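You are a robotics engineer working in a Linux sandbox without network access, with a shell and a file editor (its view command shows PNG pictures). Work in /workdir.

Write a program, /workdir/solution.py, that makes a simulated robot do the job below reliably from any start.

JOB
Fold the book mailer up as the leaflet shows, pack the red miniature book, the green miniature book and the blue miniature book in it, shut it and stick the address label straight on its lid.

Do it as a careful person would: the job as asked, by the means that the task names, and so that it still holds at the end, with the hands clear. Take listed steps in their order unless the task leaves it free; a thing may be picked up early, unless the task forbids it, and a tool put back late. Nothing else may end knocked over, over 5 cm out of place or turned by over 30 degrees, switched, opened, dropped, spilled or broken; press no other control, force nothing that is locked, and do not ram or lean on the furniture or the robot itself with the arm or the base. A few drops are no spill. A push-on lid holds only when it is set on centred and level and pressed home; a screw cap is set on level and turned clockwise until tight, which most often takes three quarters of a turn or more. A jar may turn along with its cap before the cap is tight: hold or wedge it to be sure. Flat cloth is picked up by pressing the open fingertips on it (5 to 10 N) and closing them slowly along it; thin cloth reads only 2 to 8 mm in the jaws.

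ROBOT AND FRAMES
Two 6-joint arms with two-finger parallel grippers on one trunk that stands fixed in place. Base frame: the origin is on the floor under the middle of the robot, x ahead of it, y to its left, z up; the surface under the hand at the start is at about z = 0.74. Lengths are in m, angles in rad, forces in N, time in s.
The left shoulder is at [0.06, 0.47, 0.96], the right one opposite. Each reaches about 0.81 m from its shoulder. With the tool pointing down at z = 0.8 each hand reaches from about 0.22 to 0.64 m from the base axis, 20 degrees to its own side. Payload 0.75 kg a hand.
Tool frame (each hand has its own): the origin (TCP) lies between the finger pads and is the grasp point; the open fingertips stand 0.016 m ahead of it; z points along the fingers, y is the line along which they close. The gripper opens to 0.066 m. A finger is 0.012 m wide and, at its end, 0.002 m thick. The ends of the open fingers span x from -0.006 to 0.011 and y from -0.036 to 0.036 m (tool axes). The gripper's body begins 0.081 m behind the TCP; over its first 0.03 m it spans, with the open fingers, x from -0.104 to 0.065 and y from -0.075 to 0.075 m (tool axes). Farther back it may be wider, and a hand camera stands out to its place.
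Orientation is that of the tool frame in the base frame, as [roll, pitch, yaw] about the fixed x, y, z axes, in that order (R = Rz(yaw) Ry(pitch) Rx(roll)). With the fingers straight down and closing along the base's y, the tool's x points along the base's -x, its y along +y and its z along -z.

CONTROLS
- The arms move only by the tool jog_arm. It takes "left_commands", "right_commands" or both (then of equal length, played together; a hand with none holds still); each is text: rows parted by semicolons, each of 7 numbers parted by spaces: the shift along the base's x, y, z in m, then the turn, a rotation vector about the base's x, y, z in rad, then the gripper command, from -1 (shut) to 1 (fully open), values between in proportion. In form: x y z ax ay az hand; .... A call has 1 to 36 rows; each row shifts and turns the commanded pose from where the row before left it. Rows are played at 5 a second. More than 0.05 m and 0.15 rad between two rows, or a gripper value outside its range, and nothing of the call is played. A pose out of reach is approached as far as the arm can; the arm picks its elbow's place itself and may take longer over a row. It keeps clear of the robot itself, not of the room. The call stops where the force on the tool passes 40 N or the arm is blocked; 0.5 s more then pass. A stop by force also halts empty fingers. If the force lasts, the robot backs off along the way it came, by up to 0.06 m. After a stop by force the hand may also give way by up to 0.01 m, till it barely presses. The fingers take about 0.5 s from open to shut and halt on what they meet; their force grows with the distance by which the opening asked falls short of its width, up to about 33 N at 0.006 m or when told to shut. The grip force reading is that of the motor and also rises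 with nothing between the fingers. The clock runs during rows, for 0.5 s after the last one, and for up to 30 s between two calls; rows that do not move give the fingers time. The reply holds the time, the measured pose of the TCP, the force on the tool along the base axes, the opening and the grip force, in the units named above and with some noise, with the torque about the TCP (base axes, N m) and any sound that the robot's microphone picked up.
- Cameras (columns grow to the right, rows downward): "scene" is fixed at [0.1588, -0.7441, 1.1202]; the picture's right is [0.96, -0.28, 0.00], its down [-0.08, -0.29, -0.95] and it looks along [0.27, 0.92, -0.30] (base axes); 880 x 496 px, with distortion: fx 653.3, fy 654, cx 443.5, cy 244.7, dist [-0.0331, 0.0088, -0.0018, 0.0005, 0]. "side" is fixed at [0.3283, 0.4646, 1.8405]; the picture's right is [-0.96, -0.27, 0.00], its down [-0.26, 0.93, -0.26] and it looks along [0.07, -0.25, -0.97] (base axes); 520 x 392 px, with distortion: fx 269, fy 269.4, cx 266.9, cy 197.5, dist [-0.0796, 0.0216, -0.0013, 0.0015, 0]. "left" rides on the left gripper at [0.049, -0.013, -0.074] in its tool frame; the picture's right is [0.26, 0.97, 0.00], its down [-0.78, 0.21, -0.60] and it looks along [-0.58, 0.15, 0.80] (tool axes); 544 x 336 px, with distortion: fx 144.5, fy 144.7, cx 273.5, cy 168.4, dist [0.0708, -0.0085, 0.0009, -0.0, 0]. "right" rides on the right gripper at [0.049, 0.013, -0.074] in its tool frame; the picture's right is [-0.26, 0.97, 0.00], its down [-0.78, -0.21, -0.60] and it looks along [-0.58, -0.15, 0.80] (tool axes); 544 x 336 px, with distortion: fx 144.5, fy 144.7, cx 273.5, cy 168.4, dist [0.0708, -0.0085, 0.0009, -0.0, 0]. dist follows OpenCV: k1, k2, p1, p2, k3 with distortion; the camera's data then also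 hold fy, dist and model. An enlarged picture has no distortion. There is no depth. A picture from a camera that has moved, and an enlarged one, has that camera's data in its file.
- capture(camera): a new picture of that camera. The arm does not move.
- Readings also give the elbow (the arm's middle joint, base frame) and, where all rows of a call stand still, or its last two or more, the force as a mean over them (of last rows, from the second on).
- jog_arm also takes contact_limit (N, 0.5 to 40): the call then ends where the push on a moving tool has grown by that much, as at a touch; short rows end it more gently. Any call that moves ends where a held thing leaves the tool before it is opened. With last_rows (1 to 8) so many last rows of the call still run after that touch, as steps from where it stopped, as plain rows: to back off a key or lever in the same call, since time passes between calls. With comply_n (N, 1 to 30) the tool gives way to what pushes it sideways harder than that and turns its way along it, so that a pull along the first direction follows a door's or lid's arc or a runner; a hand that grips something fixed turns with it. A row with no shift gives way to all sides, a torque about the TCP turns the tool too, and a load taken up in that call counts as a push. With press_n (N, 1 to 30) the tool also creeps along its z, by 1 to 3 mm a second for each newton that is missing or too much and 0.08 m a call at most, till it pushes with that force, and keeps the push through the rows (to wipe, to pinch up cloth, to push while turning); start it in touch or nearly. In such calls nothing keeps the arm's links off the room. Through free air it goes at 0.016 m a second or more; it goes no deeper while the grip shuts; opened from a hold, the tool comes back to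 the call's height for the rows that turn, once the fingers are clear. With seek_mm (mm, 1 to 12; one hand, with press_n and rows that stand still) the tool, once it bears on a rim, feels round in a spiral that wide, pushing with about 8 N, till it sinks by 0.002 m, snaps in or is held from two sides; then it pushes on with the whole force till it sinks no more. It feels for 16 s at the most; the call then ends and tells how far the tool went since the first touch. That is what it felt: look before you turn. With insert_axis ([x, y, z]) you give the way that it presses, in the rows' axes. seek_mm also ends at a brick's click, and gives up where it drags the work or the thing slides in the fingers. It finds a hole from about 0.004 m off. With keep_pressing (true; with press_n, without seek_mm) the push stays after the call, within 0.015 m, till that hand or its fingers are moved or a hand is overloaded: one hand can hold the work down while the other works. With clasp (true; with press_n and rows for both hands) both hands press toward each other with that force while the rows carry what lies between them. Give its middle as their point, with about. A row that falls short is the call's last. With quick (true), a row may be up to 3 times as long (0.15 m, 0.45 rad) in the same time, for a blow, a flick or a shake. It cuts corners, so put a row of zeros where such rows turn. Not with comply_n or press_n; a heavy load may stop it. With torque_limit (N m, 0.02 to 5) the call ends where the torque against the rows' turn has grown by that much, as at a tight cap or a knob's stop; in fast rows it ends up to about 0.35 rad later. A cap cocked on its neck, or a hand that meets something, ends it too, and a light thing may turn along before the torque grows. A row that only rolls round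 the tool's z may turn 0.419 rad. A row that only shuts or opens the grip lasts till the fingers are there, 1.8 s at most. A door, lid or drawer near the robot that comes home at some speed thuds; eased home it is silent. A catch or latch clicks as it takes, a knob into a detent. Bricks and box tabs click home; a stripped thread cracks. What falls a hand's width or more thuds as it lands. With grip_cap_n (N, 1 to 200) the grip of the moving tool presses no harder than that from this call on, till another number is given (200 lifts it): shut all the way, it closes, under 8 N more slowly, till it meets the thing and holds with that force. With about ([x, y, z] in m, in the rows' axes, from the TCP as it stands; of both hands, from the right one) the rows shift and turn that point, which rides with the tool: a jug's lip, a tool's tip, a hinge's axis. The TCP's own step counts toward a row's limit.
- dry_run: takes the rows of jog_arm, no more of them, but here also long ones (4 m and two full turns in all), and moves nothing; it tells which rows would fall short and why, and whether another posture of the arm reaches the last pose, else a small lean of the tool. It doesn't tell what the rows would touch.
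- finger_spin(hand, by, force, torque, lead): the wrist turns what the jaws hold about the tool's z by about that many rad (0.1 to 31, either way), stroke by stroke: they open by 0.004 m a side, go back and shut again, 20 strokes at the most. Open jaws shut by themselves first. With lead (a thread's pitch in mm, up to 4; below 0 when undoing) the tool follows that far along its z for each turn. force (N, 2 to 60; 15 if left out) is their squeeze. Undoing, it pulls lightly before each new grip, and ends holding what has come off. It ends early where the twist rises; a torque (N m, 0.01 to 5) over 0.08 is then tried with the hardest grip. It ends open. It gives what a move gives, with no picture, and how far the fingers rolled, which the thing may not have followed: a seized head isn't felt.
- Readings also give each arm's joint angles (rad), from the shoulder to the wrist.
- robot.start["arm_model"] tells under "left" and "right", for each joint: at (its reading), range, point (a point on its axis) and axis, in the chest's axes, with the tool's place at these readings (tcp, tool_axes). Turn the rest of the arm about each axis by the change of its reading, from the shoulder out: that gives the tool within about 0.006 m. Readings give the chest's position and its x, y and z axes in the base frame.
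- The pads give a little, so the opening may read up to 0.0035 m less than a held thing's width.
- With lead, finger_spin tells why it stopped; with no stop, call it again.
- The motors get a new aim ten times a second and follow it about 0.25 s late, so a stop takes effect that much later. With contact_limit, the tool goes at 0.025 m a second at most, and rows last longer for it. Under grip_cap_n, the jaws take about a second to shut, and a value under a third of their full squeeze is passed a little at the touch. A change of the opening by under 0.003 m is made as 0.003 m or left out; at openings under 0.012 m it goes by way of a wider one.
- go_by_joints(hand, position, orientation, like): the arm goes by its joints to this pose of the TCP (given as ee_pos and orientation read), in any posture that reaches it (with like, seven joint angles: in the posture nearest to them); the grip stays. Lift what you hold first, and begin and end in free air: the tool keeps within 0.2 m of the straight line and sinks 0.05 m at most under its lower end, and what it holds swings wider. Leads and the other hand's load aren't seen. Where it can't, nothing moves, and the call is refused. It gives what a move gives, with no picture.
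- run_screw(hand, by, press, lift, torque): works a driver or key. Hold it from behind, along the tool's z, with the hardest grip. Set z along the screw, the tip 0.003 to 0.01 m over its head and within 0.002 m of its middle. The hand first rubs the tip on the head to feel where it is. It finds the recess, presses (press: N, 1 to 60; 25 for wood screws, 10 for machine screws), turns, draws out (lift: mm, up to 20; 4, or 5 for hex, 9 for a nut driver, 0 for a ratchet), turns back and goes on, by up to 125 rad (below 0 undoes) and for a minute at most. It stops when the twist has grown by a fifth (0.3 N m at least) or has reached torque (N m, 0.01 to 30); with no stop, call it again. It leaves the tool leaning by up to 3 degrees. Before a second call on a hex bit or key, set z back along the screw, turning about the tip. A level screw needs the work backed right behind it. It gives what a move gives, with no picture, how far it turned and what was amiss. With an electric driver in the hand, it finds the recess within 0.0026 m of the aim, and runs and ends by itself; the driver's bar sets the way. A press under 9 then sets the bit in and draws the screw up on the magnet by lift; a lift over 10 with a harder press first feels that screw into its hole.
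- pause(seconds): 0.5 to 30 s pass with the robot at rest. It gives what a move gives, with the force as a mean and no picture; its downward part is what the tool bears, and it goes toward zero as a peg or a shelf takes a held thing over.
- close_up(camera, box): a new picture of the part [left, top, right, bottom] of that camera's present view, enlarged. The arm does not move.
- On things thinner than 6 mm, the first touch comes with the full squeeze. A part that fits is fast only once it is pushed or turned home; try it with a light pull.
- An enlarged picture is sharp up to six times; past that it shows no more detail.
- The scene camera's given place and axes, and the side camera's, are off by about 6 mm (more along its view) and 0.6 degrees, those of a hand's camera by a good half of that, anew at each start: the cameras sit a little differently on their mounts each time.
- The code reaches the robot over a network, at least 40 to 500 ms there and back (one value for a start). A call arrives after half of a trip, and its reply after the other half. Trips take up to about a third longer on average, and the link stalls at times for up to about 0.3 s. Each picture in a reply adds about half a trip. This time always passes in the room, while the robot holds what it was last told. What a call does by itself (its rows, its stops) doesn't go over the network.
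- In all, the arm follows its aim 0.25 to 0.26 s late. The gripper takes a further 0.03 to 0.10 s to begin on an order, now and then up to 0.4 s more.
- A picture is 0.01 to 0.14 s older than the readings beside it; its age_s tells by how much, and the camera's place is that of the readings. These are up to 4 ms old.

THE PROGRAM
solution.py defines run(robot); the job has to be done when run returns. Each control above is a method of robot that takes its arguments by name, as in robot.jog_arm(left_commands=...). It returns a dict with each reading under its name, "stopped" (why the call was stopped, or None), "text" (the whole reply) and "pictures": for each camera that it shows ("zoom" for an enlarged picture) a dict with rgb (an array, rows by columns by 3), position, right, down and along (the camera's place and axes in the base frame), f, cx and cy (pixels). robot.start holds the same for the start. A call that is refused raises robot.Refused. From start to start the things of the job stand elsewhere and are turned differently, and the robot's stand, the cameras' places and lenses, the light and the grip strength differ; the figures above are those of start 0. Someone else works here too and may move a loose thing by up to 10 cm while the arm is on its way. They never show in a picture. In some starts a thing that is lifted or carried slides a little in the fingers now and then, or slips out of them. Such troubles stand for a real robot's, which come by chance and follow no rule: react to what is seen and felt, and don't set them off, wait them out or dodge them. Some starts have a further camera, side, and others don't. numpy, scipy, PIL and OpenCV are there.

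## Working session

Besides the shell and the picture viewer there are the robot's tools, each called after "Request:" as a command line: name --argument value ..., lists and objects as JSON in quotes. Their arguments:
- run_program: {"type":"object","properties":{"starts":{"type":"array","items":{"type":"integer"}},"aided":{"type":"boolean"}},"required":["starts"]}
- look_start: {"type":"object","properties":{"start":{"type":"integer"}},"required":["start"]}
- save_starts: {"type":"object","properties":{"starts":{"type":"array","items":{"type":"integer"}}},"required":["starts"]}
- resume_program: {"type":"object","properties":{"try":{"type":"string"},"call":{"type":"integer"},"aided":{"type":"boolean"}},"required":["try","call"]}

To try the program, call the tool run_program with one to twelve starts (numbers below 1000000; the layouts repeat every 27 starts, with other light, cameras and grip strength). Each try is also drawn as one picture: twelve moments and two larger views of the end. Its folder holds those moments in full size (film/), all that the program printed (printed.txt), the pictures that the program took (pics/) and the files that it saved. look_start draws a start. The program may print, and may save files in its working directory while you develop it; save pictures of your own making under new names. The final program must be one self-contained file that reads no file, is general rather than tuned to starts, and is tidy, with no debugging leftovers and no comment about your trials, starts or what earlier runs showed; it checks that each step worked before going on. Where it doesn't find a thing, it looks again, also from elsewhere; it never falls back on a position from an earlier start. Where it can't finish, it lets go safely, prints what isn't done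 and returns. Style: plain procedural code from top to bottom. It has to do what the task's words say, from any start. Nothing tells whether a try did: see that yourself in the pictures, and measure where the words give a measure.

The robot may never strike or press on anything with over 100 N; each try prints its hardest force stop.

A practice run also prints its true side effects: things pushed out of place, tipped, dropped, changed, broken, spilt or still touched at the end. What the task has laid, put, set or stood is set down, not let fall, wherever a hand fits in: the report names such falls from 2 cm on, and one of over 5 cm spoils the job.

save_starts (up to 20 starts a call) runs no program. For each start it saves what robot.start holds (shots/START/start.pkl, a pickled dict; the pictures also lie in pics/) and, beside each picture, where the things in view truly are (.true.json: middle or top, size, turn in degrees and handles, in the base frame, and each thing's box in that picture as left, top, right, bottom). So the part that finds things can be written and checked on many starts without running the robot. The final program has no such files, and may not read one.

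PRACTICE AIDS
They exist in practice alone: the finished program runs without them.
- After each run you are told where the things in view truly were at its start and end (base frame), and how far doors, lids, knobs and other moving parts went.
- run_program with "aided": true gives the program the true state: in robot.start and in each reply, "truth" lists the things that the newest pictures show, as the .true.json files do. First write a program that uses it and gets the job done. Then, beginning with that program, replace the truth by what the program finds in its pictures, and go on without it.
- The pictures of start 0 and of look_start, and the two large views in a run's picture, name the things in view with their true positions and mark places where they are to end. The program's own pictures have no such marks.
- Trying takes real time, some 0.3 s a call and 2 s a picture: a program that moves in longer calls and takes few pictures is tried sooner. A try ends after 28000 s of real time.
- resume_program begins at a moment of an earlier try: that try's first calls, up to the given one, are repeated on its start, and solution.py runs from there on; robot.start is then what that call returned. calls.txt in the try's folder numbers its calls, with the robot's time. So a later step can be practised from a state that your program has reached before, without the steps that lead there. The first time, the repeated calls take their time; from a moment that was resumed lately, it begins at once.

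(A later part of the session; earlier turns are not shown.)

```bash
cd /workdir && ls dev exp && wc -l dev/*.py && cat dev/y_run.py && cat exp/full.py && cat build.py
```

```text
dev:
a_head.py
b_arm.py
c_shape.py
d_way.py
e_cam.py
f_cal.py
g_find.py
h_things.py
i_place.py
j_fold.py
k_side.py
l_pack.py
m_shut.py
n_label.py
y_run.py
z_dev.py

exp:
e1.py
e10.py
e11.py
e12.py
e13.py
e14.py
e15.py
e16.py
e17.py
e18.py
e19.py
e2.py
e20.py
e21.py
e22.py
e23.py
e24.py
e25.py
e26.py
e27.py
e28.py
e29.py
e3.py
e30.py
e31.py
e32.py
e33.py
e4.py
e5.py
e6.py
e7.py
e8.py
e9.py
full.py
t.py
    42 dev/a_head.py
   260 dev/b_arm.py
   100 dev/c_shape.py
   218 dev/d_way.py
   175 dev/e_cam.py
   122 dev/f_cal.py
   206 dev/g_find.py
    58 dev/h_things.py
   209 dev/i_place.py
   179 dev/j_fold.py
   215 dev/k_side.py
   233 dev/l_pack.py
   204 dev/m_shut.py
   163 dev/n_label.py
   113 dev/y_run.py
   125 dev/z_dev.py
  2622 total


# ---------------------------------------------------------------- the job

TRIES = 4


def next_step():
    """What is to be done next, by how the mailer was last seen: a name, a function and its arguments."""
    if not any(fold(hand + part) > 25 for hand in HANDS for part in (' back ear', ' front ear', ' outer')):
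        if fold('back') < 22:
            return 'raise the back wall', raise_back
        if fold('front') < 60:
            return 'raise the front wall', raise_front
        if fold('back') < 58:
            return 'crease the back wall', crease_back
    for hand in HANDS:
        if wall_closed(hand):
            continue
        if fold(hand + ' outer') > 40 or fold(hand + ' inner') > 35:
            return 'roll the %s wall in' % hand, roll_flap, hand
        if -6 < fold(hand + ' wing') < 30:
            return 'bend the %s wing back' % hand, bend_wing, hand
        for wall in ('back', 'front'):
            if fold('%s %s ear' % (hand, wall)) < 78:
                return 'fold the %s %s ear in' % (hand, wall), fold_ear, hand, wall
        return 'raise the %s wall' % hand, raise_flap, hand
    for colour in COLOURS:
        if colour not in S['packed']:
            return 'pack the %s book' % colour, pack_book, colour
    if fold('lid') < 18:
        for hand in HANDS:
            if fold(hand + ' wing') < 80:
                return 'fold the %s wing in' % hand, fold_wing, hand
        return 'shut the lid', close_lid
    if fold('lid') < 60:
        return 'open the half-shut lid', open_lid
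    if fold('lid') < (84 if S['pressed']['lid'] < 2 else 79):
        return 'press the lid home', press_home
    if not S['labelled']:
        return 'stick the label on', stick_label
    return None


def put_back(hand):
    """Set what a hand carries down where it was taken from."""
    if hand in S['held']:
        p, R, gap, _ = S['held'].pop(hand)
        P, Q = aimed(hand)[:2]
        move(hand, (np.r_[P[:2], max(P[2], TABLE + 0.11)], Q, gap, FREE), speed=0.06)
        go({hand: (p + 45 * MM * UP, R)})
        press(hand, (p, R, gap, FREE))


def back_off(hand):
    """From wherever a hand is: set its load down, open it a little if it pinches, draw it back, and wait beside the mailer."""
    pinching = jaws(hand) > 1.2 and S['grip'][hand] < (jaws(hand) + 2) * MM or hand in S['held']
    gap = min(jaws(hand) + 22, OPEN / MM) if pinching else S['grip'][hand] / MM
    for action in (lambda: put_back(hand), lambda: let_go(hand, gap, 0), lambda: limit_grip(hand, FULL_GRIP), lambda: withdraw(hand, 60),
                   lambda: S['load'].update({hand: NO_LOAD}), lambda: S['pinch'].pop(hand, None), lambda: park(hand)):
        try:
            action()
        except (Trouble, S['robot'].Refused) as trouble:
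            print('the %s hand, backing off: %s' % (hand, trouble))


def stand_back():
    """Take both hands off the work, the one that holds it down last."""
    for hand in sorted(HANDS, key=lambda hand: (hand in S['pinch'], np.linalg.norm(S['push'][hand]))):
        if np.linalg.norm(parked(hand)[0] - aimed(hand)[0]) > 25 * MM:
            back_off(hand)


def look_afresh():
    """Find the mailer's place and every crease that may have changed, from higher up and with all cameras if need be."""
    sides = [hand + part for hand in HANDS if not wall_closed(hand) for part in (' outer', ' back ear', ' front ear')]
    loose = ['base'] + ['back', 'front'] * (len(sides) == 6) + (sides or ['lid', 'left wing', 'right wing'])
    for height in (230, 200):
        try:
            return locate(*loose)
        except Trouble:
            go({hand: pose(hand, (230, -20, height), pointing(180, 15), 66) for hand in HANDS})
            S['box'], S['folds'] = search_mailer(views_of(S['lens']), S['box'], S['folds'], loose)[:2]
    return locate(*loose)


def start_job(robot):
    start_arms(robot)
    start_cameras(robot.start)
    S.update(things={}, folds={}, swept=set(), packed={}, pressed=dict(left=0, right=0, lid=0), labelled=False)
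    survey()
    set_gauge()  # DEV
    S['nearest'] = S['box'][0] - 0.05
    find_label()
    find_books(COLOURS)
    note_board()


def work():
    """Do step after step, each a few times if need be, till the job is done."""
    tries = {}
    while next_step():
        name, step, *arguments = next_step()
        tries[name] = tries.get(name, 0) + 1
        if tries[name] > TRIES:
            raise Trouble('could not ' + name)
        announce(name, tries[name])  # DEV
        try:
            step(*arguments)
        except (Trouble, S['robot'].Refused) as trouble:
            print('trying to %s: %s' % (name, trouble))
            stand_back()
            look_afresh()
def run(robot):
    robot = begin(robot)
    try:
        if not STATE:
            start_job(robot)
        work()
        print('DONE', where()); _print('DONE')
    except (Trouble, robot.Refused) as trouble:
        print('not done:', trouble, where()); _print('not done:', trouble)
        stand_back()
    except SystemExit: pass
    print('cpu %.0f' % time.process_time())
import sys,glob,base64,zlib,re,pickle
# build.py exp.py [checkpoint.pkl ...]
parts=[open(f).read() for f in sorted(glob.glob('dev/[a-y]_*.py'))]
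st=[]
for f in sys.argv[2:]:
    st.append(base64.b64encode(zlib.compress(open(f,'rb').read())).decode()); print(f,'resume call',pickle.load(open(f,'rb'))['ncall'])
src=''.join(parts)+open('dev/z_dev.py').read()+'\nSTATE=%r\n'%st+open(sys.argv[1]).read()
compile(src,'solution.py','exec'); open('solution.py','w').write(src)
```

```bash
cd /workdir && cat dev/z_dev.py && cat tmp/ed.py
```

```text
import pickle, base64, time, zlib
np.set_printoptions(precision=1, suppress=True, linewidth=200)
NCALL = [0]; MOCK = False; CHEAT = True; STOP = None; LOG = []; CLICKS = []
_print = print
def print(*a, **k):
    if MOCK: return _print(*a, **k)
    with open('out.txt', 'a') as f: _print(*a, file=f, **k)
TRACE = []
_play = play
def play(tracks, **options):
    import traceback
    why = _play(tracks, **options)
    f = [x for x in traceback.extract_stack() if 'solution' in x.filename and x.name not in ('go', 'move', 'press', 'settle', 'follow', 'play', '<lambda>', 'unload', 'let_go', 'withdraw', 'limit_grip')][-1]
    if why: print('   STOP', NCALL[0], '%s:%d' % (f.name, f.lineno), why[:32], {h: len(r) for h, r in tracks.items()}, *[(h[0], tip(h).round().astype(int).tolist(), S['reply'][h + '_wrist_force'], np.degrees(S['q'][h]).round().astype(int).tolist()) for h in HANDS if h + ' hand' in why])
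    if TRACE:
        S['truth'] = []; n = NCALL[0]
        for c in TRACE: look(c) if c in S['lens'] else seek(c)
        box, folds = true_state(); o, B = box_frame(); d = B.T @ (box_frame(box)[0] - o) * 1000
        print('  %d %s:%d' % (n, f.name, f.lineno), 'box %.0f,%.0f,%.0f' % (d[0], d[1], np.degrees(box[2] - S['box'][2])), short({k: v for k, v in folds.items() if not ONLY or k in ONLY or k.split()[0] in ONLY and 'wing' not in k}),
              *['| %s %s g%.1f F%s' % (h[0], tip(h).round().astype(int).tolist(), jaws(h), (own_side(h)[1].T @ S['reply'][h + '_wrist_force']).round().astype(int).tolist()) for h in tracks])
    return why
ONLY = []
class Counted:
    def __init__(self, robot): self.r = robot; self.start = robot.start; self.Refused = robot.Refused
    def __getattr__(self, name):
        f = getattr(self.r, name)
        def call(**kw):
            NCALL[0] += 1
            out = f(**kw)
            if out.get('truth') is not None and name in ('capture', 'close_up'): S['truth'] = S.get('truth', []) + out['truth']
            t = [l[:120] for l in out['text'].split('\n') if l and not re.match(r'(clock|left_|right_|chest|stops so far|stopped|\w+ joints allow)', l)]
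            if t and name not in ('capture', 'close_up'): print('   TEXT', NCALL[0], t)
            return out
        return call
def slim(S): return {k: ({n: {a: (b if a != 'rgb' else np.broadcast_to(np.uint8(0), b.shape).shape) for a, b in l.items() if a not in ('card', 'redness', 'light')} for n, l in v.items()} if k == 'lens' else v)
                     for k, v in S.items() if k not in ('robot', 'sights', 'reply', 'truth')}
def unslim():
    for l in S['lens'].values(): l['rgb'] = np.zeros(l['rgb'], 'u1')
def checkpoint(name):
    d = slim(S); d['ncall'] = NCALL[0]
    pickle.dump(d, open('ck_%s.pkl' % name, 'wb'))
def begin(robot):
    robot = Counted(robot)
    if STATE:
        states = [pickle.loads(zlib.decompress(base64.b64decode(x))) for x in STATE]
        def off(d):
            if robot.start.get('pictures'): return min(abs(p['cx'] - l['cx']) + abs(p['f'] - l['f']) for p in robot.start['pictures'].values() for l in d['lens'].values())
            return np.linalg.norm(d['read']['left'][0] - robot.start['left_ee_pos']) + np.linalg.norm(d['read']['right'][0] - robot.start['right_ee_pos'])
        S.update(min(states, key=off) if len(states) > 1 else states[0]); S['robot'] = robot; NCALL[0] = S['ncall']; unslim(); S.setdefault('swept', set(PANELS)); S['pressed'].setdefault('lid', 0)
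        S['reply'] = robot.start
        if 'left_finger_gap' not in robot.start: S['reply'] = {h + '_finger_gap': S['grip'][h] for h in HANDS}; S['reply']['clock'] = 0
    return robot
def announce(name, n):
    print('>> %s%s [%d, %ds]' % (name, '' if n == 1 else ' #%d' % n, NCALL[0], S['reply'].get('clock', 0)), where())
    if not MOCK: checkpoint('%03d' % NCALL[0])
    if STOP and STOP(name, n): raise SystemExit
def where(): return '%d,%d,%d %s' % (*(S['box'] * [1000, 1000, 57.296]).round(), short({k: v for k, v in S['folds'].items() if not (k.split()[0] in HANDS and wall_closed(k.split()[0]) and 'wing' not in k)}))
def short(f): return ' '.join('%s%.0f' % (abbr(k), v) for k, v in sorted(f.items()) if abs(v) > 4)
LOCAL = {'front': (0, -82.9), 'back': (0, 83.1), 'lid': (0, 164.5), 'base': (0, 0), 'tuck': (0, 242)}
for _n, _s in SIDE.items(): LOCAL.update({_n + ' outer': (135 * _s, 0), _n + ' top': (169.8 * _s, 0), _n + ' inner': (203.9 * _s, 0), _n + ' wing': (115.4 * _s, 164.3), _n + ' front ear': (122.5 * _s, -81.6), _n + ' back ear': (122.5 * _s, 81.6)})
def pname(t): return t['name'][12:].replace(' wall top', ' top').replace(' wall', '').replace('lid wing', 'wing').replace(' flap', '') or 'base'
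def mapped(c):
    a, b = S['gauge']; return box_frame(a)[0] + about_z(a[2] - b[2]) @ (np.array(c) - box_frame(b)[0])
def true_state():
    T = list({t['name']: t for t in S.get('truth', []) if t['name'].startswith('book mailer') and 'centre' in t and pname(t) in LOCAL}.values())
    f = dict(S['folds']); f.update({pname(t): t['now'] for t in T if 'now' in t})
    if len(T) < 3: print('   (no truth)'); return S['box'], f
    seen = [pname(t) for t in T]
    free = ['base'] + [k for k in PANELS if k != 'base' and (abs(f.get(k, 0) - 93) < 0.05 or k not in seen and any(PANELS[n]['parent'] == k for n in seen))]
    def res(x):
        F = panel_frames({**f, **dict(zip(free, x[3:]))}); o, B = box_frame(x[:3])
        return np.r_[np.concatenate([o + B @ (F[pname(t)][0] @ np.r_[LOCAL[pname(t)], 0] * MM + F[pname(t)][1]) - mapped(t['centre']) for t in T]), [(a - f.get(k, 0)) * 1e-5 for k, a in zip(free, x[3:])]]
    r = least_squares(res, np.r_[S['box'], [f.get(k, 0) for k in free]]); f.update(zip(free, r.x[3:]))
    if abs(f['base']) < 1: f['base'] = 0
    if np.abs(r.fun).max() > .004: print('   misfit %.0f' % (np.abs(r.fun).max() * 1000))
    return r.x[:3], f
def set_gauge():
    if not aided(): return
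    S['gauge'] = (S['box'], S['box']); S['truth'] = []; look('side' if 'side' in S['lens'] else 'scene'); S['gauge'] = (S['box'].copy(), true_state()[0])
def packed_pic(pic): return {k: (cv2.imencode('.png', v)[1] if k == 'rgb' else v) for k, v in pic.items() if k not in ('card', 'redness', 'light')}
def log(kind, pics, **more):
    import traceback
    with open('log.pkl', 'ab') as f:
        pickle.dump(dict(kind=kind, call=NCALL[0], pics=[packed_pic(p) for p in pics], box=S['box'], folds=dict(S['folds']), load=dict(S['load']), things=dict(S['things']),
                         caller='/'.join(x.name for x in traceback.extract_stack() if x.name not in ('log', 'report', 'locate', 'run', 'work', '<module>', 'snap') and 'solution' in x.filename),
                         others=[t for t in S.get('truth', []) if 'mailer' not in t['name']], **more), f)
def snap(*cams):
    if MOCK: return
    S['truth'] = []; pics = [look(c) for c in cams]; log('snap', pics)
    for t in {t['name']: t for t in S['truth'] if t['name'] == 'address label' and aided()}.values():
        o, B = own_side('right'); print('    label', B.T @ (mapped(t['centre']) - o) * 1000, round(t['yaw'] - np.degrees(S['gauge'][1][2] - S['gauge'][0][2] + S['box'][2]), 1), t['tilt'])
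_look = look; _locate = locate; _find_rectangle = find_rectangle
def locate(*loose, **more):
    if MOCK: return 0
    S['truth'] = []
    return _locate(*loose, **more)
def find_rectangle(pics, colour, size, z, middle, reach, *yaws):
    place = _find_rectangle(pics, colour, size, z, middle, reach, *yaws)
    if np.max(reach) > 0.03: log('find', pics, colour=colour, z=z(np.array(middle, float))[2], middle=middle, reach=reach, result=place)
    return place
def seen_names(): return {pname(t) for t in S.get('truth', []) if t['name'].startswith('book mailer') and 'centre' in t}
def seek(name):
    o, B = box_frame(); R, t = panel_frames(S['folds'])[name]; x = o + B @ (R @ np.r_[LOCAL[name], 0] * MM + t)
    for cam in ['side', name.split()[0] if name.split()[0] in HANDS else 'scene']:
        if name not in seen_names(): look(cam, x + 0.02 * np.r_[np.eye(3), -np.eye(3)])
def aided(): return bool(S['robot'].start.get('truth')) or bool(S.get('truth'))
def report(views, loose, fit):
    import traceback
    caller = '/'.join(x.name for x in traceback.extract_stack() if x.name not in ('report', 'locate', 'run', 'work', '<module>') and 'solution' in x.filename).replace('/confirm', '/c')
    moved = np.r_[about_z(S['box'][2])[:2, :2].T @ (fit[0] - S['box'])[:2] * 1000, np.degrees(fit[0][2] - S['box'][2])]
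    text = '    ~ %d %s m%s n%d s%.2f %s' % (NCALL[0], caller[-24:], moved.round().astype(int).tolist(), fit[2], fit[3], ' '.join('%s%.0f' % (abbr(k), fit[1][k]) for l in loose for k in (riders(l) if 'outer' in l else [l])))
    true = None
    if aided():
        if len(seen_names()) < 6: look('side' if 'side' in S['lens'] else 'scene')
        keep = S['folds']; S['folds'] = fit[1]; true = true_state(); S['folds'] = keep
        e = np.r_[about_z(true[0][2])[:2, :2].T @ (fit[0] - true[0])[:2] * 1000, np.degrees(fit[0][2] - true[0][2])]
        text += ' | e%s %s' % (e.round().astype(int).tolist(), ' '.join('%s=%.0f(%+.0f)' % (abbr(k), true[1][k], v - true[1][k]) for k, v in fit[1].items() if (k in seen_names() or k == 'base') and abs(v - true[1][k]) > (14 if k.split()[0] in HANDS and wall_closed(k.split()[0]) and 'wing' not in k else 6)))
    print(text.replace(', ', ','))
    log('locate', [v['pic'] for v in views], loose=loose, true=true, seen=seen_names(), fit=fit, pinch=dict(S['pinch']))
def abbr(k): return 'tilt' if k == 'base' else ''.join(w[0] for w in k.split()).upper()
def true_books():
    if MOCK or not aided(): return ''
    T = {tuple(np.round(t['centre'], 2)): t for t in S['truth'] if t['name'] == 'miniature book'}.values(); box = true_state()[0]; o, B = box_frame(box)
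    return [[*((mapped(t['centre']) - o) @ B * 1000).round().astype(int).tolist(), round((t['yaw'] - np.degrees(S['gauge'][1][2] - S['gauge'][0][2] + box[2]) + 90) % 180 - 90)] for t in T if np.linalg.norm(mapped(t['centre']) - o) < .12]
def sub(f,a,b,n=1):
    f=f if '/' in f else __import__('glob').glob('dev/%s_*.py'%f)[0]
    s=open(f).read(); assert s.count(a)>=1,(f,a); open(f,'w').write(s.replace(a,b) if n==0 else s.replace(a,b,n))
def between(f,a,b,new):
    f=f if '/' in f else __import__('glob').glob('dev/%s_*.py'%f)[0]
    s=open(f).read(); i=s.index(a); j=s.index(b,i) if b else len(s); open(f,'w').write(s[:i]+new+s[j:])
def note(t): open('NOTES.md','a').write('- '+t+'\n')
```

```bash
cd /workdir && cat dev/a_head.py dev/b_arm.py dev/c_shape.py
```

```text
import re

import numpy as np
import cv2
from scipy.ndimage import map_coordinates
from scipy.optimize import least_squares, minimize
from scipy.spatial import cKDTree
from scipy.spatial.transform import Rotation

MM = 0.001
TABLE = 0.74
HANDS = ('left', 'right')
SIDE = {'left': -1, 'right': 1}
OTHER = {'left': 'right', 'right': 'left'}
UP = np.array([0.0, 0.0, 1.0])


class Trouble(Exception):
    """A step that could not be completed."""


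def turn(vector):
    """Rotation matrix of a rotation vector."""
    return cv2.Rodrigues(np.array(vector, float))[0]


def turn_of(matrix):
    return Rotation.from_matrix(matrix).as_rotvec()


def about_z(angle):
    return turn([0, 0, angle])


def unit(v):
    v = np.asarray(v, float)
    return v / np.linalg.norm(v, axis=-1, keepdims=True)


def cross(a, b):
    return a[..., [1, 2, 0]] * b[..., [2, 0, 1]] - a[..., [2, 0, 1]] * b[..., [1, 2, 0]]


# ---------------------------------------------------------------- arms

JOINTS = [0, 1, 3, 4, 5, 6]
TIP = np.array([0.0035, 0.0, 0.017])
OPEN = 0.066
FRICTION = np.radians([0.22, 0.75, 0.5, 0.2, 0.25, 0.2])
SAG = np.radians([0.0, 0.125, 0.06, 0.2, 0.2, 0.0])
STIFFNESS = np.array([72.0, 235.0, 275.0, 45.0, 108.0, 10.0])
PIVOT = np.array([0.35, 0.0, TABLE])
FREE = np.zeros(3)
FULL_GRIP = 200
NO_LOAD = np.zeros((0, 4))
S = {}


def chain(hand, q):
    """Tool pose, joint points and joint axes that the motors' angles q stand for."""
    m = S['model'][hand]
    R, t, points, axes = np.eye(3), np.zeros(3), [], []
    for a, p, dq in zip(m['axis'], m['point'], q - m['at']):
        axes.append(R @ a)
        points.append(R @ p + t)
        r = turn(a * dq)
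        t, R = t + R @ (p - r @ p), R @ r
    return R @ m['tcp'] + t, R @ m['tool'], np.array(points), np.array(axes)


def solve(hand, p, R, q):
    """Motor angles near q for a read pose; None where it is out of reach."""
    q = q.copy()
    for _ in range(60):
        P, Q, points, axes = chain(hand, q)
        e = np.r_[p - P, 0.2 * turn_of(R @ Q.T)]
        if np.abs(e).max() < 2e-6:
            return q
        J = np.c_[cross(axes, P - points), 0.2 * axes].T
        dq = np.linalg.solve(J.T @ J + 1e-7 * np.eye(6), J.T @ e)
        q += dq * min(1.0, 0.3 / np.abs(dq).max())
    return None


def true_pose(hand, q, cal=None):
    """Tool pose at the motor angles q, corrected by the calibration."""
    cal = S['cal'][hand] if cal is None else cal
    p, R = chain(hand, q + cal[:6])[:2]
    B = turn(cal[9:12])
    return B @ (p - PIVOT) + PIVOT + cal[6:9], B @ R


def true_solve(hand, p, R, q):
    cal = S['cal'][hand]
    B = turn(cal[9:12])
    q = solve(hand, B.T @ (p - PIVOT - cal[6:9]) + PIVOT, B.T @ R, q + cal[:6])
    if q is None:
        return None
    q -= cal[:6]
    low, high = S['model'][hand]['range'].T
    return q if np.all((q > low + 0.03) & (q < high - 0.03)) else None


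def weight_torque(hand, q):
    p, R, points, axes = chain(hand, q)
    masses = [(0.8, (points[1] + points[2]) / 2, 1), (0.85, points[3], 2), (0.25, points[4], 3),
              (0.7, p - 0.11 * R[:, 2] - 0.015 * R[:, 0], 5)]
    torque = np.zeros(6)
    for mass, centre, last in masses:
        torque[:last + 1] += (cross(centre - points, -9.8 * mass * UP) * axes).sum(1)[:last + 1]
    return torque


def take_readings(reply):
    S['reply'] = reply
    for hand in HANDS:
        p = np.array(reply[hand + '_ee_pos'])
        R = Rotation.from_euler('xyz', reply[hand + '_orientation']).as_matrix()
        q = np.array(reply[hand + '_joint angles'])[JOINTS]
        fine = solve(hand, p, R, q)
        S['q'][hand] = fine if fine is not None and np.abs(fine - q).max() < 0.01 else q
        S['read'][hand] = (p, R)


def start_arms(robot):
    start = robot.start
    S.update(robot=robot, model={}, q={}, read={}, aim={}, command={}, way={}, trim={}, cal={}, grip={}, cap={}, push={},
             load={}, pinch={}, held={}, reset=set(), unsure=set(), clicks=0)
    for hand in HANDS:
        m = start['arm_model'][hand]
        U, _, V = np.linalg.svd(np.array(m['tool_axes']).T)
        chest = np.array(start['chest position']).round(3)
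        S['model'][hand] = dict(axis=unit(np.array(m['axis'])[JOINTS]), point=np.array(m['point'])[JOINTS] + chest,
                                at=np.array(m['at'])[JOINTS], range=np.array(m['range'])[JOINTS],
                                tcp=np.array(m['tcp']) + chest, tool=U @ V)
        S['cal'][hand] = np.zeros(18)
        S['way'][hand] = np.zeros(6)
        S['trim'][hand] = np.zeros((2, 6))
        S['grip'][hand], S['cap'][hand], S['push'][hand], S['load'][hand] = OPEN, FULL_GRIP, FREE, NO_LOAD
    take_readings(start)


def jump(hand, q):
    """Go to the motor angles q by the joints, through free air."""
    p, R = chain(hand, q)[:2]
    like = np.zeros(7)
    like[JOINTS] = q
    take_readings(S['robot'].go_by_joints(hand=hand, position=p.tolist(), like=like.tolist(),
                                          orientation=Rotation.from_matrix(R).as_euler('xyz').tolist()))
    S['command'][hand], S['aim'][hand] = (p, R), q.copy()
    S['way'][hand] = np.zeros(6)


def levers(hand, q):
    """Joint torques for each newton that the fingertips push with, along the base's axes."""
    p, R, points, axes = chain(hand, q)
    return cross(axes, p + R @ TIP - points)


def lead(hand, q, way, push):
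    """How far the command has to lead the angles q against weight and friction, and to push."""
    trim = S['trim'][hand]
    return (-SAG * weight_torque(hand, q) + way * FRICTION + (trim[1] * (1 + way) + trim[0] * (1 - way)) / 2
            + levers(hand, q) @ push / STIFFNESS)


def row_text(hand, q, gap, push):
    """One row of a jog, from where the command stands to the motor angles q."""
    S['way'][hand] = np.clip(S['way'][hand] + (q - S['aim'][hand]) / np.radians(0.08), -1, 1)
    p, R = chain(hand, q + lead(hand, q, S['way'][hand], push))[:2]
    p0, R0 = S['command'][hand]
    shift, spin = p - p0, turn_of(R @ R0.T)
    part = 1 / max(1.0, np.linalg.norm(shift) / 0.049, np.linalg.norm(spin) / 0.149)
    shift, spin = (shift * part).round(6), (spin * part).round(6)
    S['command'][hand], S['aim'][hand] = (p0 + shift, turn(spin) @ R0), q
    S['grip'][hand], S['push'][hand] = gap, push
    return ' '.join('%.6f' % x for x in [*shift, *spin, 2 * gap / OPEN - 1])


def play(tracks, **options):
    """Play rows of (motor angles, opening, push) for one hand or both; returns why it stopped, or None."""
    count, first = max(len(rows) for rows in tracks.values()), 0
    while first < count:
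        part = range(first, min(count, first + 36))
        playing = dict(tracks)
        for hand in S['reset'] if not options else ():
            playing.setdefault(hand, [(S['aim'][hand], S['grip'][hand], S['push'][hand])])
        reply = S['robot'].jog_arm(**{hand + '_commands': ';'.join(row_text(hand, *rows[min(k, len(rows) - 1)]) for k in part)
                                      for hand, rows in playing.items()}, **options)
        take_readings(reply)
        S['clicks'] += 'click' in reply['text']
        S['reset'] -= set(playing)
        short = [hand for hand in playing if hand + ' hand out of reach' in reply['text']]
        why = reply['stopped'] or (short and 'the %s hand falls short' % short[0]) or None
        for hand in (HANDS if reply['stopped'] else short):
            S['command'][hand] = S['read'][hand]
            S['unsure'].add(hand)
            if hand in tracks or hand in short:
                S['aim'][hand], S['way'][hand], S['push'][hand] = S['q'][hand].copy(), np.zeros(6), FREE
            else:
                S['reset'].add(hand)
        if why and 'left the tool' in why:
            first += int(re.search(r'row (\d+)', why).group(1))
            first -= first == count and len(part) > 1
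        elif why:
            return why
        else:
            first += 36
    return None


def recover(hand):
    """In free air after a stop: give the arm a command that is known exactly."""
    if hand in S['unsure']:
        q = S['q'][hand].copy()
        try:
            jump(hand, q + lead(hand, q, np.zeros(6), FREE))
        except S['robot'].Refused as refusal:
            print('   refused', refusal)
            return
        S['aim'][hand], S['push'][hand] = q, FREE
        S['unsure'].discard(hand)


def settle(hands, within=0.7 * MM, tries=3):
    """In free air: correct the commands until the hands stand where they were sent."""
    for attempt in range(tries + 1):
        late = {}
        for hand in hands:
            aim, q = S['aim'][hand], S['q'][hand]
            miss = aim - q
            for j in np.flatnonzero(np.abs(S['way'][hand]) > 0.99):
                S['trim'][hand][int(S['way'][hand][j] > 0), j] += np.clip(0.7 * miss[j], -0.006, 0.006)
            if np.linalg.norm(chain(hand, aim)[0] - chain(hand, q)[0]) > within and attempt < tries:
                S['way'][hand] = np.where(np.abs(miss) > np.radians(0.06), np.sign(miss), S['way'][hand])
                late[hand] = [(aim, S['grip'][hand], FREE)] * 2
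        if not late or play(late):
            return


def glide(hand, poses, speed=0.04, spin=0.5):
    """Rows that lead in straight lines through true tool poses (place, axes, opening, push), at speed m/s."""
    q = S['aim'][hand]
    p0, R0 = true_pose(hand, q)
    gap0, push0 = S['grip'][hand], S['push'][hand]
    rows = []
    for p, R, gap, push in poses:
        swing = turn_of(R @ R0.T)
        n = max(1, int(np.ceil(5 * max(np.linalg.norm(p - p0) / speed, np.linalg.norm(swing) / spin,
                                       np.linalg.norm(push - push0) / 30) - 0.01)))
        for f in np.arange(1, n + 1) / n:
            q = true_solve(hand, p0 + f * (p - p0), turn(f * swing) @ R0, q)
            if q is None:
                raise Trouble('the %s hand cannot reach %s' % (hand, np.round(p, 3)))
            rows.append((q, gap0 + f * (gap - gap0), push0 + f * (push - push0)))
        p0, R0, gap0, push0 = p, R, gap, push
    return rows


def posture(hand, p, R):
    """Motor angles for a true tool pose, with the wrist bent downward."""
    shoulder = S['model'][hand]['point'][1]
    wrist = p - 0.2 * R[:, 2] - shoulder
    best = None
    for roll in (0.0, 1.3, -1.3):
        for twist in (0.0, 2.0, -2.0):
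            seed = np.array([np.arctan2(wrist[1], wrist[0]) * SIDE[hand], 0.3, 1.4, roll, 1.0, twist])
            q = true_solve(hand, p, R, seed)
            if q is not None and q[4] > 0 and (best is None or abs(q[3]) < abs(best[3]) - 0.01):
                best = q
        if best is not None:
            return best
    raise Trouble('the %s hand cannot reach %s' % (hand, np.round(p, 3)))


def swing(hand, q0, q1, gap):
    """Rows through free air: the tool goes straight while the wrist's joints turn evenly."""
    p0, p = true_pose(hand, q0)[0], true_pose(hand, q1)[0]
    fine = []
    for f in np.linspace(0, 1, 25):
        q = q0 + f * (q1 - q0)
        for _ in range(3):
            P, _, points, axes = chain(hand, q)
            J = cross(axes, P - points)[:3].T
            e = p0 + f * (p - p0) - true_pose(hand, q)[0]
            q[:3] += np.linalg.solve(J.T @ J + 1e-4 * np.eye(3), J.T @ e)
        fine.append(q)
    fine = np.array(fine)
    poses = [chain(hand, q)[:2] for q in fine]
    cost = [max(np.linalg.norm(b[0] - a[0]) / 0.03, np.linalg.norm(turn_of(b[1] @ a[1].T)) / 0.125, np.abs(dq).max() / 0.2)
            for a, b, dq in zip(poses, poses[1:], np.diff(fine, axis=0))]
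    run = np.r_[0, np.cumsum(cost)] + np.arange(25) * 1e-6
    n = int(np.ceil(run[-1]))
    marks = np.r_[np.arange(1, n) / n, 1 - 0.4 / n, 1 - 0.1 / n, 1] * run[-1]
    return [(np.array([np.interp(m, run, fine[:, j]) for j in range(6)]), gap, FREE) for m in marks]


def pointing(azimuth, lean, roll=0.0):
    """Tool axes: fingers down, leaning toward the azimuth, rolled about themselves (degrees)."""
    a, l, r = np.radians([azimuth, lean, roll])
    return about_z(a) @ turn([0, -l, 0]) @ np.diag([-1.0, 1.0, -1.0]) @ about_z(r)


# ---------------------------------------------------------------- the mailer's shape

HALF = 1.5 * MM


def make_panels():
    """The die-cut's panels, flat: u to the right, v toward the lid, in the card's middle plane."""
    panels = {}

    def add(name, parent, pivot, axis, outline):
        panels[name] = dict(parent=parent, pivot=np.array([*pivot, 0]) * MM, axis=np.array(axis, float),
                            outline=np.array(outline, float) * MM)

    def mirrored(half):
        return half + [(-u, v) for u, v in half[::-1]]

    notch = [(10.8 * np.cos(a), -114.3 + 11 * np.sin(a)) for a in np.radians([0, 30, 60, 88])]
    corner = [(64.3 + 23 * np.sin(a), 248 + 23 * np.cos(a)) for a in np.radians([0, 22.5, 45, 67.5, 90])]
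    add('base', None, (0, 51.5), (-1, 0, 0), mirrored([(103.2, 51.5), (103.2, -51.5)]))
    add('front', 'base', (0, -51.5), (-1, 0, 0), mirrored([(100.2, -51.5), (100.2, -114.3)] + notch))
    add('back', 'base', (0, 51.5), (1, 0, 0), mirrored([(100.2, 114.6), (100.2, 51.5)]))
    add('lid', 'back', (0, 114.6), (1, 0, 0), mirrored([(92.3, 214.3), (92.3, 114.6)]))
    add('tuck', 'lid', (0, 214.3), (1, 0, 0), mirrored(corner + [(87.3, 214.3)]))
    ear = [(100, 112.6), (122.8, 111), (147.3, 96.7), (147.3, 59.3), (143.4, 55), (100, 54.2)]
    for side, s in SIDE.items():
        for name, parent, outline in [
                ('back ear', 'back', ear),
                ('front ear', 'front', [(u, -v) for u, v in ear[::-1]]),
                ('outer', 'base', [(103.2, 51.5), (110, 52.9), (166.4, 52.9), (166.4, -52.9), (110, -52.9), (103.2, -51.5)]),
                ('top', side + ' outer', [(166.4, 48.7), (173.1, 48.7), (173.1, -48.7), (166.4, -48.7)]),
                ('inner', side + ' top', [(173.1, 48.6), (234.2, 45.7), (234.2, -45.7), (173.1, -48.6)]),
                ('wing', 'lid', [(92.1, 207.8), (146, 188.8), (146, 160), (138.4, 148), (128.5, 135), (118.6, 126.3),
                                 (110.2, 121.4), (100.2, 118.2), (92.1, 117.4)])]:
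            add(side + ' ' + name, parent, (s * outline[0][0], 0), (0, -s, 0), [(s * u, v) for u, v in outline][::s])
    return panels


PANELS = make_panels()


def panel_frames(folds):
    """For each panel, the rotation and shift that take its flat points to where the folds put them."""
    frames = {}
    for name, panel in PANELS.items():
        R, t = frames.get(panel['parent'], (np.eye(3), np.zeros(3)))
        r = turn(panel['axis'] * np.radians(folds.get(name, 0.0)))
        frames[name] = (R @ r, t + R @ (panel['pivot'] - r @ panel['pivot']))
    return frames


def box_frame(place=None):
    x, y, yaw = S['box'] if place is None else place
    return np.array([x, y, TABLE + HALF]), about_z(yaw)


def panel_points(outline, step=10 * MM):
    """Points that cover a flat panel."""
    x, y = np.meshgrid(*[np.arange(a, b, step) for a, b in zip(outline.min(0), outline.max(0))])
    inside = [p for p in np.c_[x.ravel(), y.ravel()] if cv2.pointPolygonTest(outline.astype('f4'), tuple(p), False) > 0]
    edges = [a + f * (b - a) for a, b in zip(outline, np.roll(outline, -1, 0))
             for f in np.arange(0, 1, step / np.linalg.norm(b - a))]
    return np.pad(np.array(inside + edges), ((0, 0), (0, 1)))


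def panel_chart():
    """Which panel lies at each millimetre of the flat blank, whose base is at the chart's middle."""
    chart = np.full((601, 601), -1, 'i2')
    for k, panel in enumerate(PANELS.values()):
        cv2.fillPoly(chart, [np.round((panel['outline'] / MM + 300) * 16).astype('i4')], k, shift=4)
    return chart


def panel_edges():
    """Points along the panels' edges: place, outward normal, own panel, and the panel beyond (-1 for none)."""
    edges = []
    for k, panel in enumerate(PANELS.values()):
        for a, b in zip(panel['outline'], np.roll(panel['outline'], -1, 0)):
            n = max(1, int(np.linalg.norm(b - a) / (4 * MM)))
            out = unit([a[1] - b[1], b[0] - a[0]])
            for x in a + (np.arange(n)[:, None] + 0.5) / n * (b - a):
                beyond = max(CHART[tuple(np.round(x / MM + d * out + 300).astype(int)[::-1])] for d in (2, 4))
                edges.append(([*x, 0], [*out, 0], k, beyond))
    return [np.array(column) for column in zip(*edges)]


def riders(name):
    """The panels that a crease carries along."""
    return [name] + [rider for child, panel in PANELS.items() if panel['parent'] == name for rider in riders(child)]


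COVER = {name: panel_points(panel['outline']) for name, panel in PANELS.items()}
CHART = panel_chart()
EDGE, EDGE_OUT, EDGE_PANEL, EDGE_BEYOND = panel_edges()
CARRIES = np.array([[other in riders(name) for other in PANELS] for name in PANELS])


def card_points(folds):
    """Points all over the folded mailer, in its own axes."""
    return np.concatenate([COVER[name] @ R.T + t for name, (R, t) in panel_frames(folds).items()])
```

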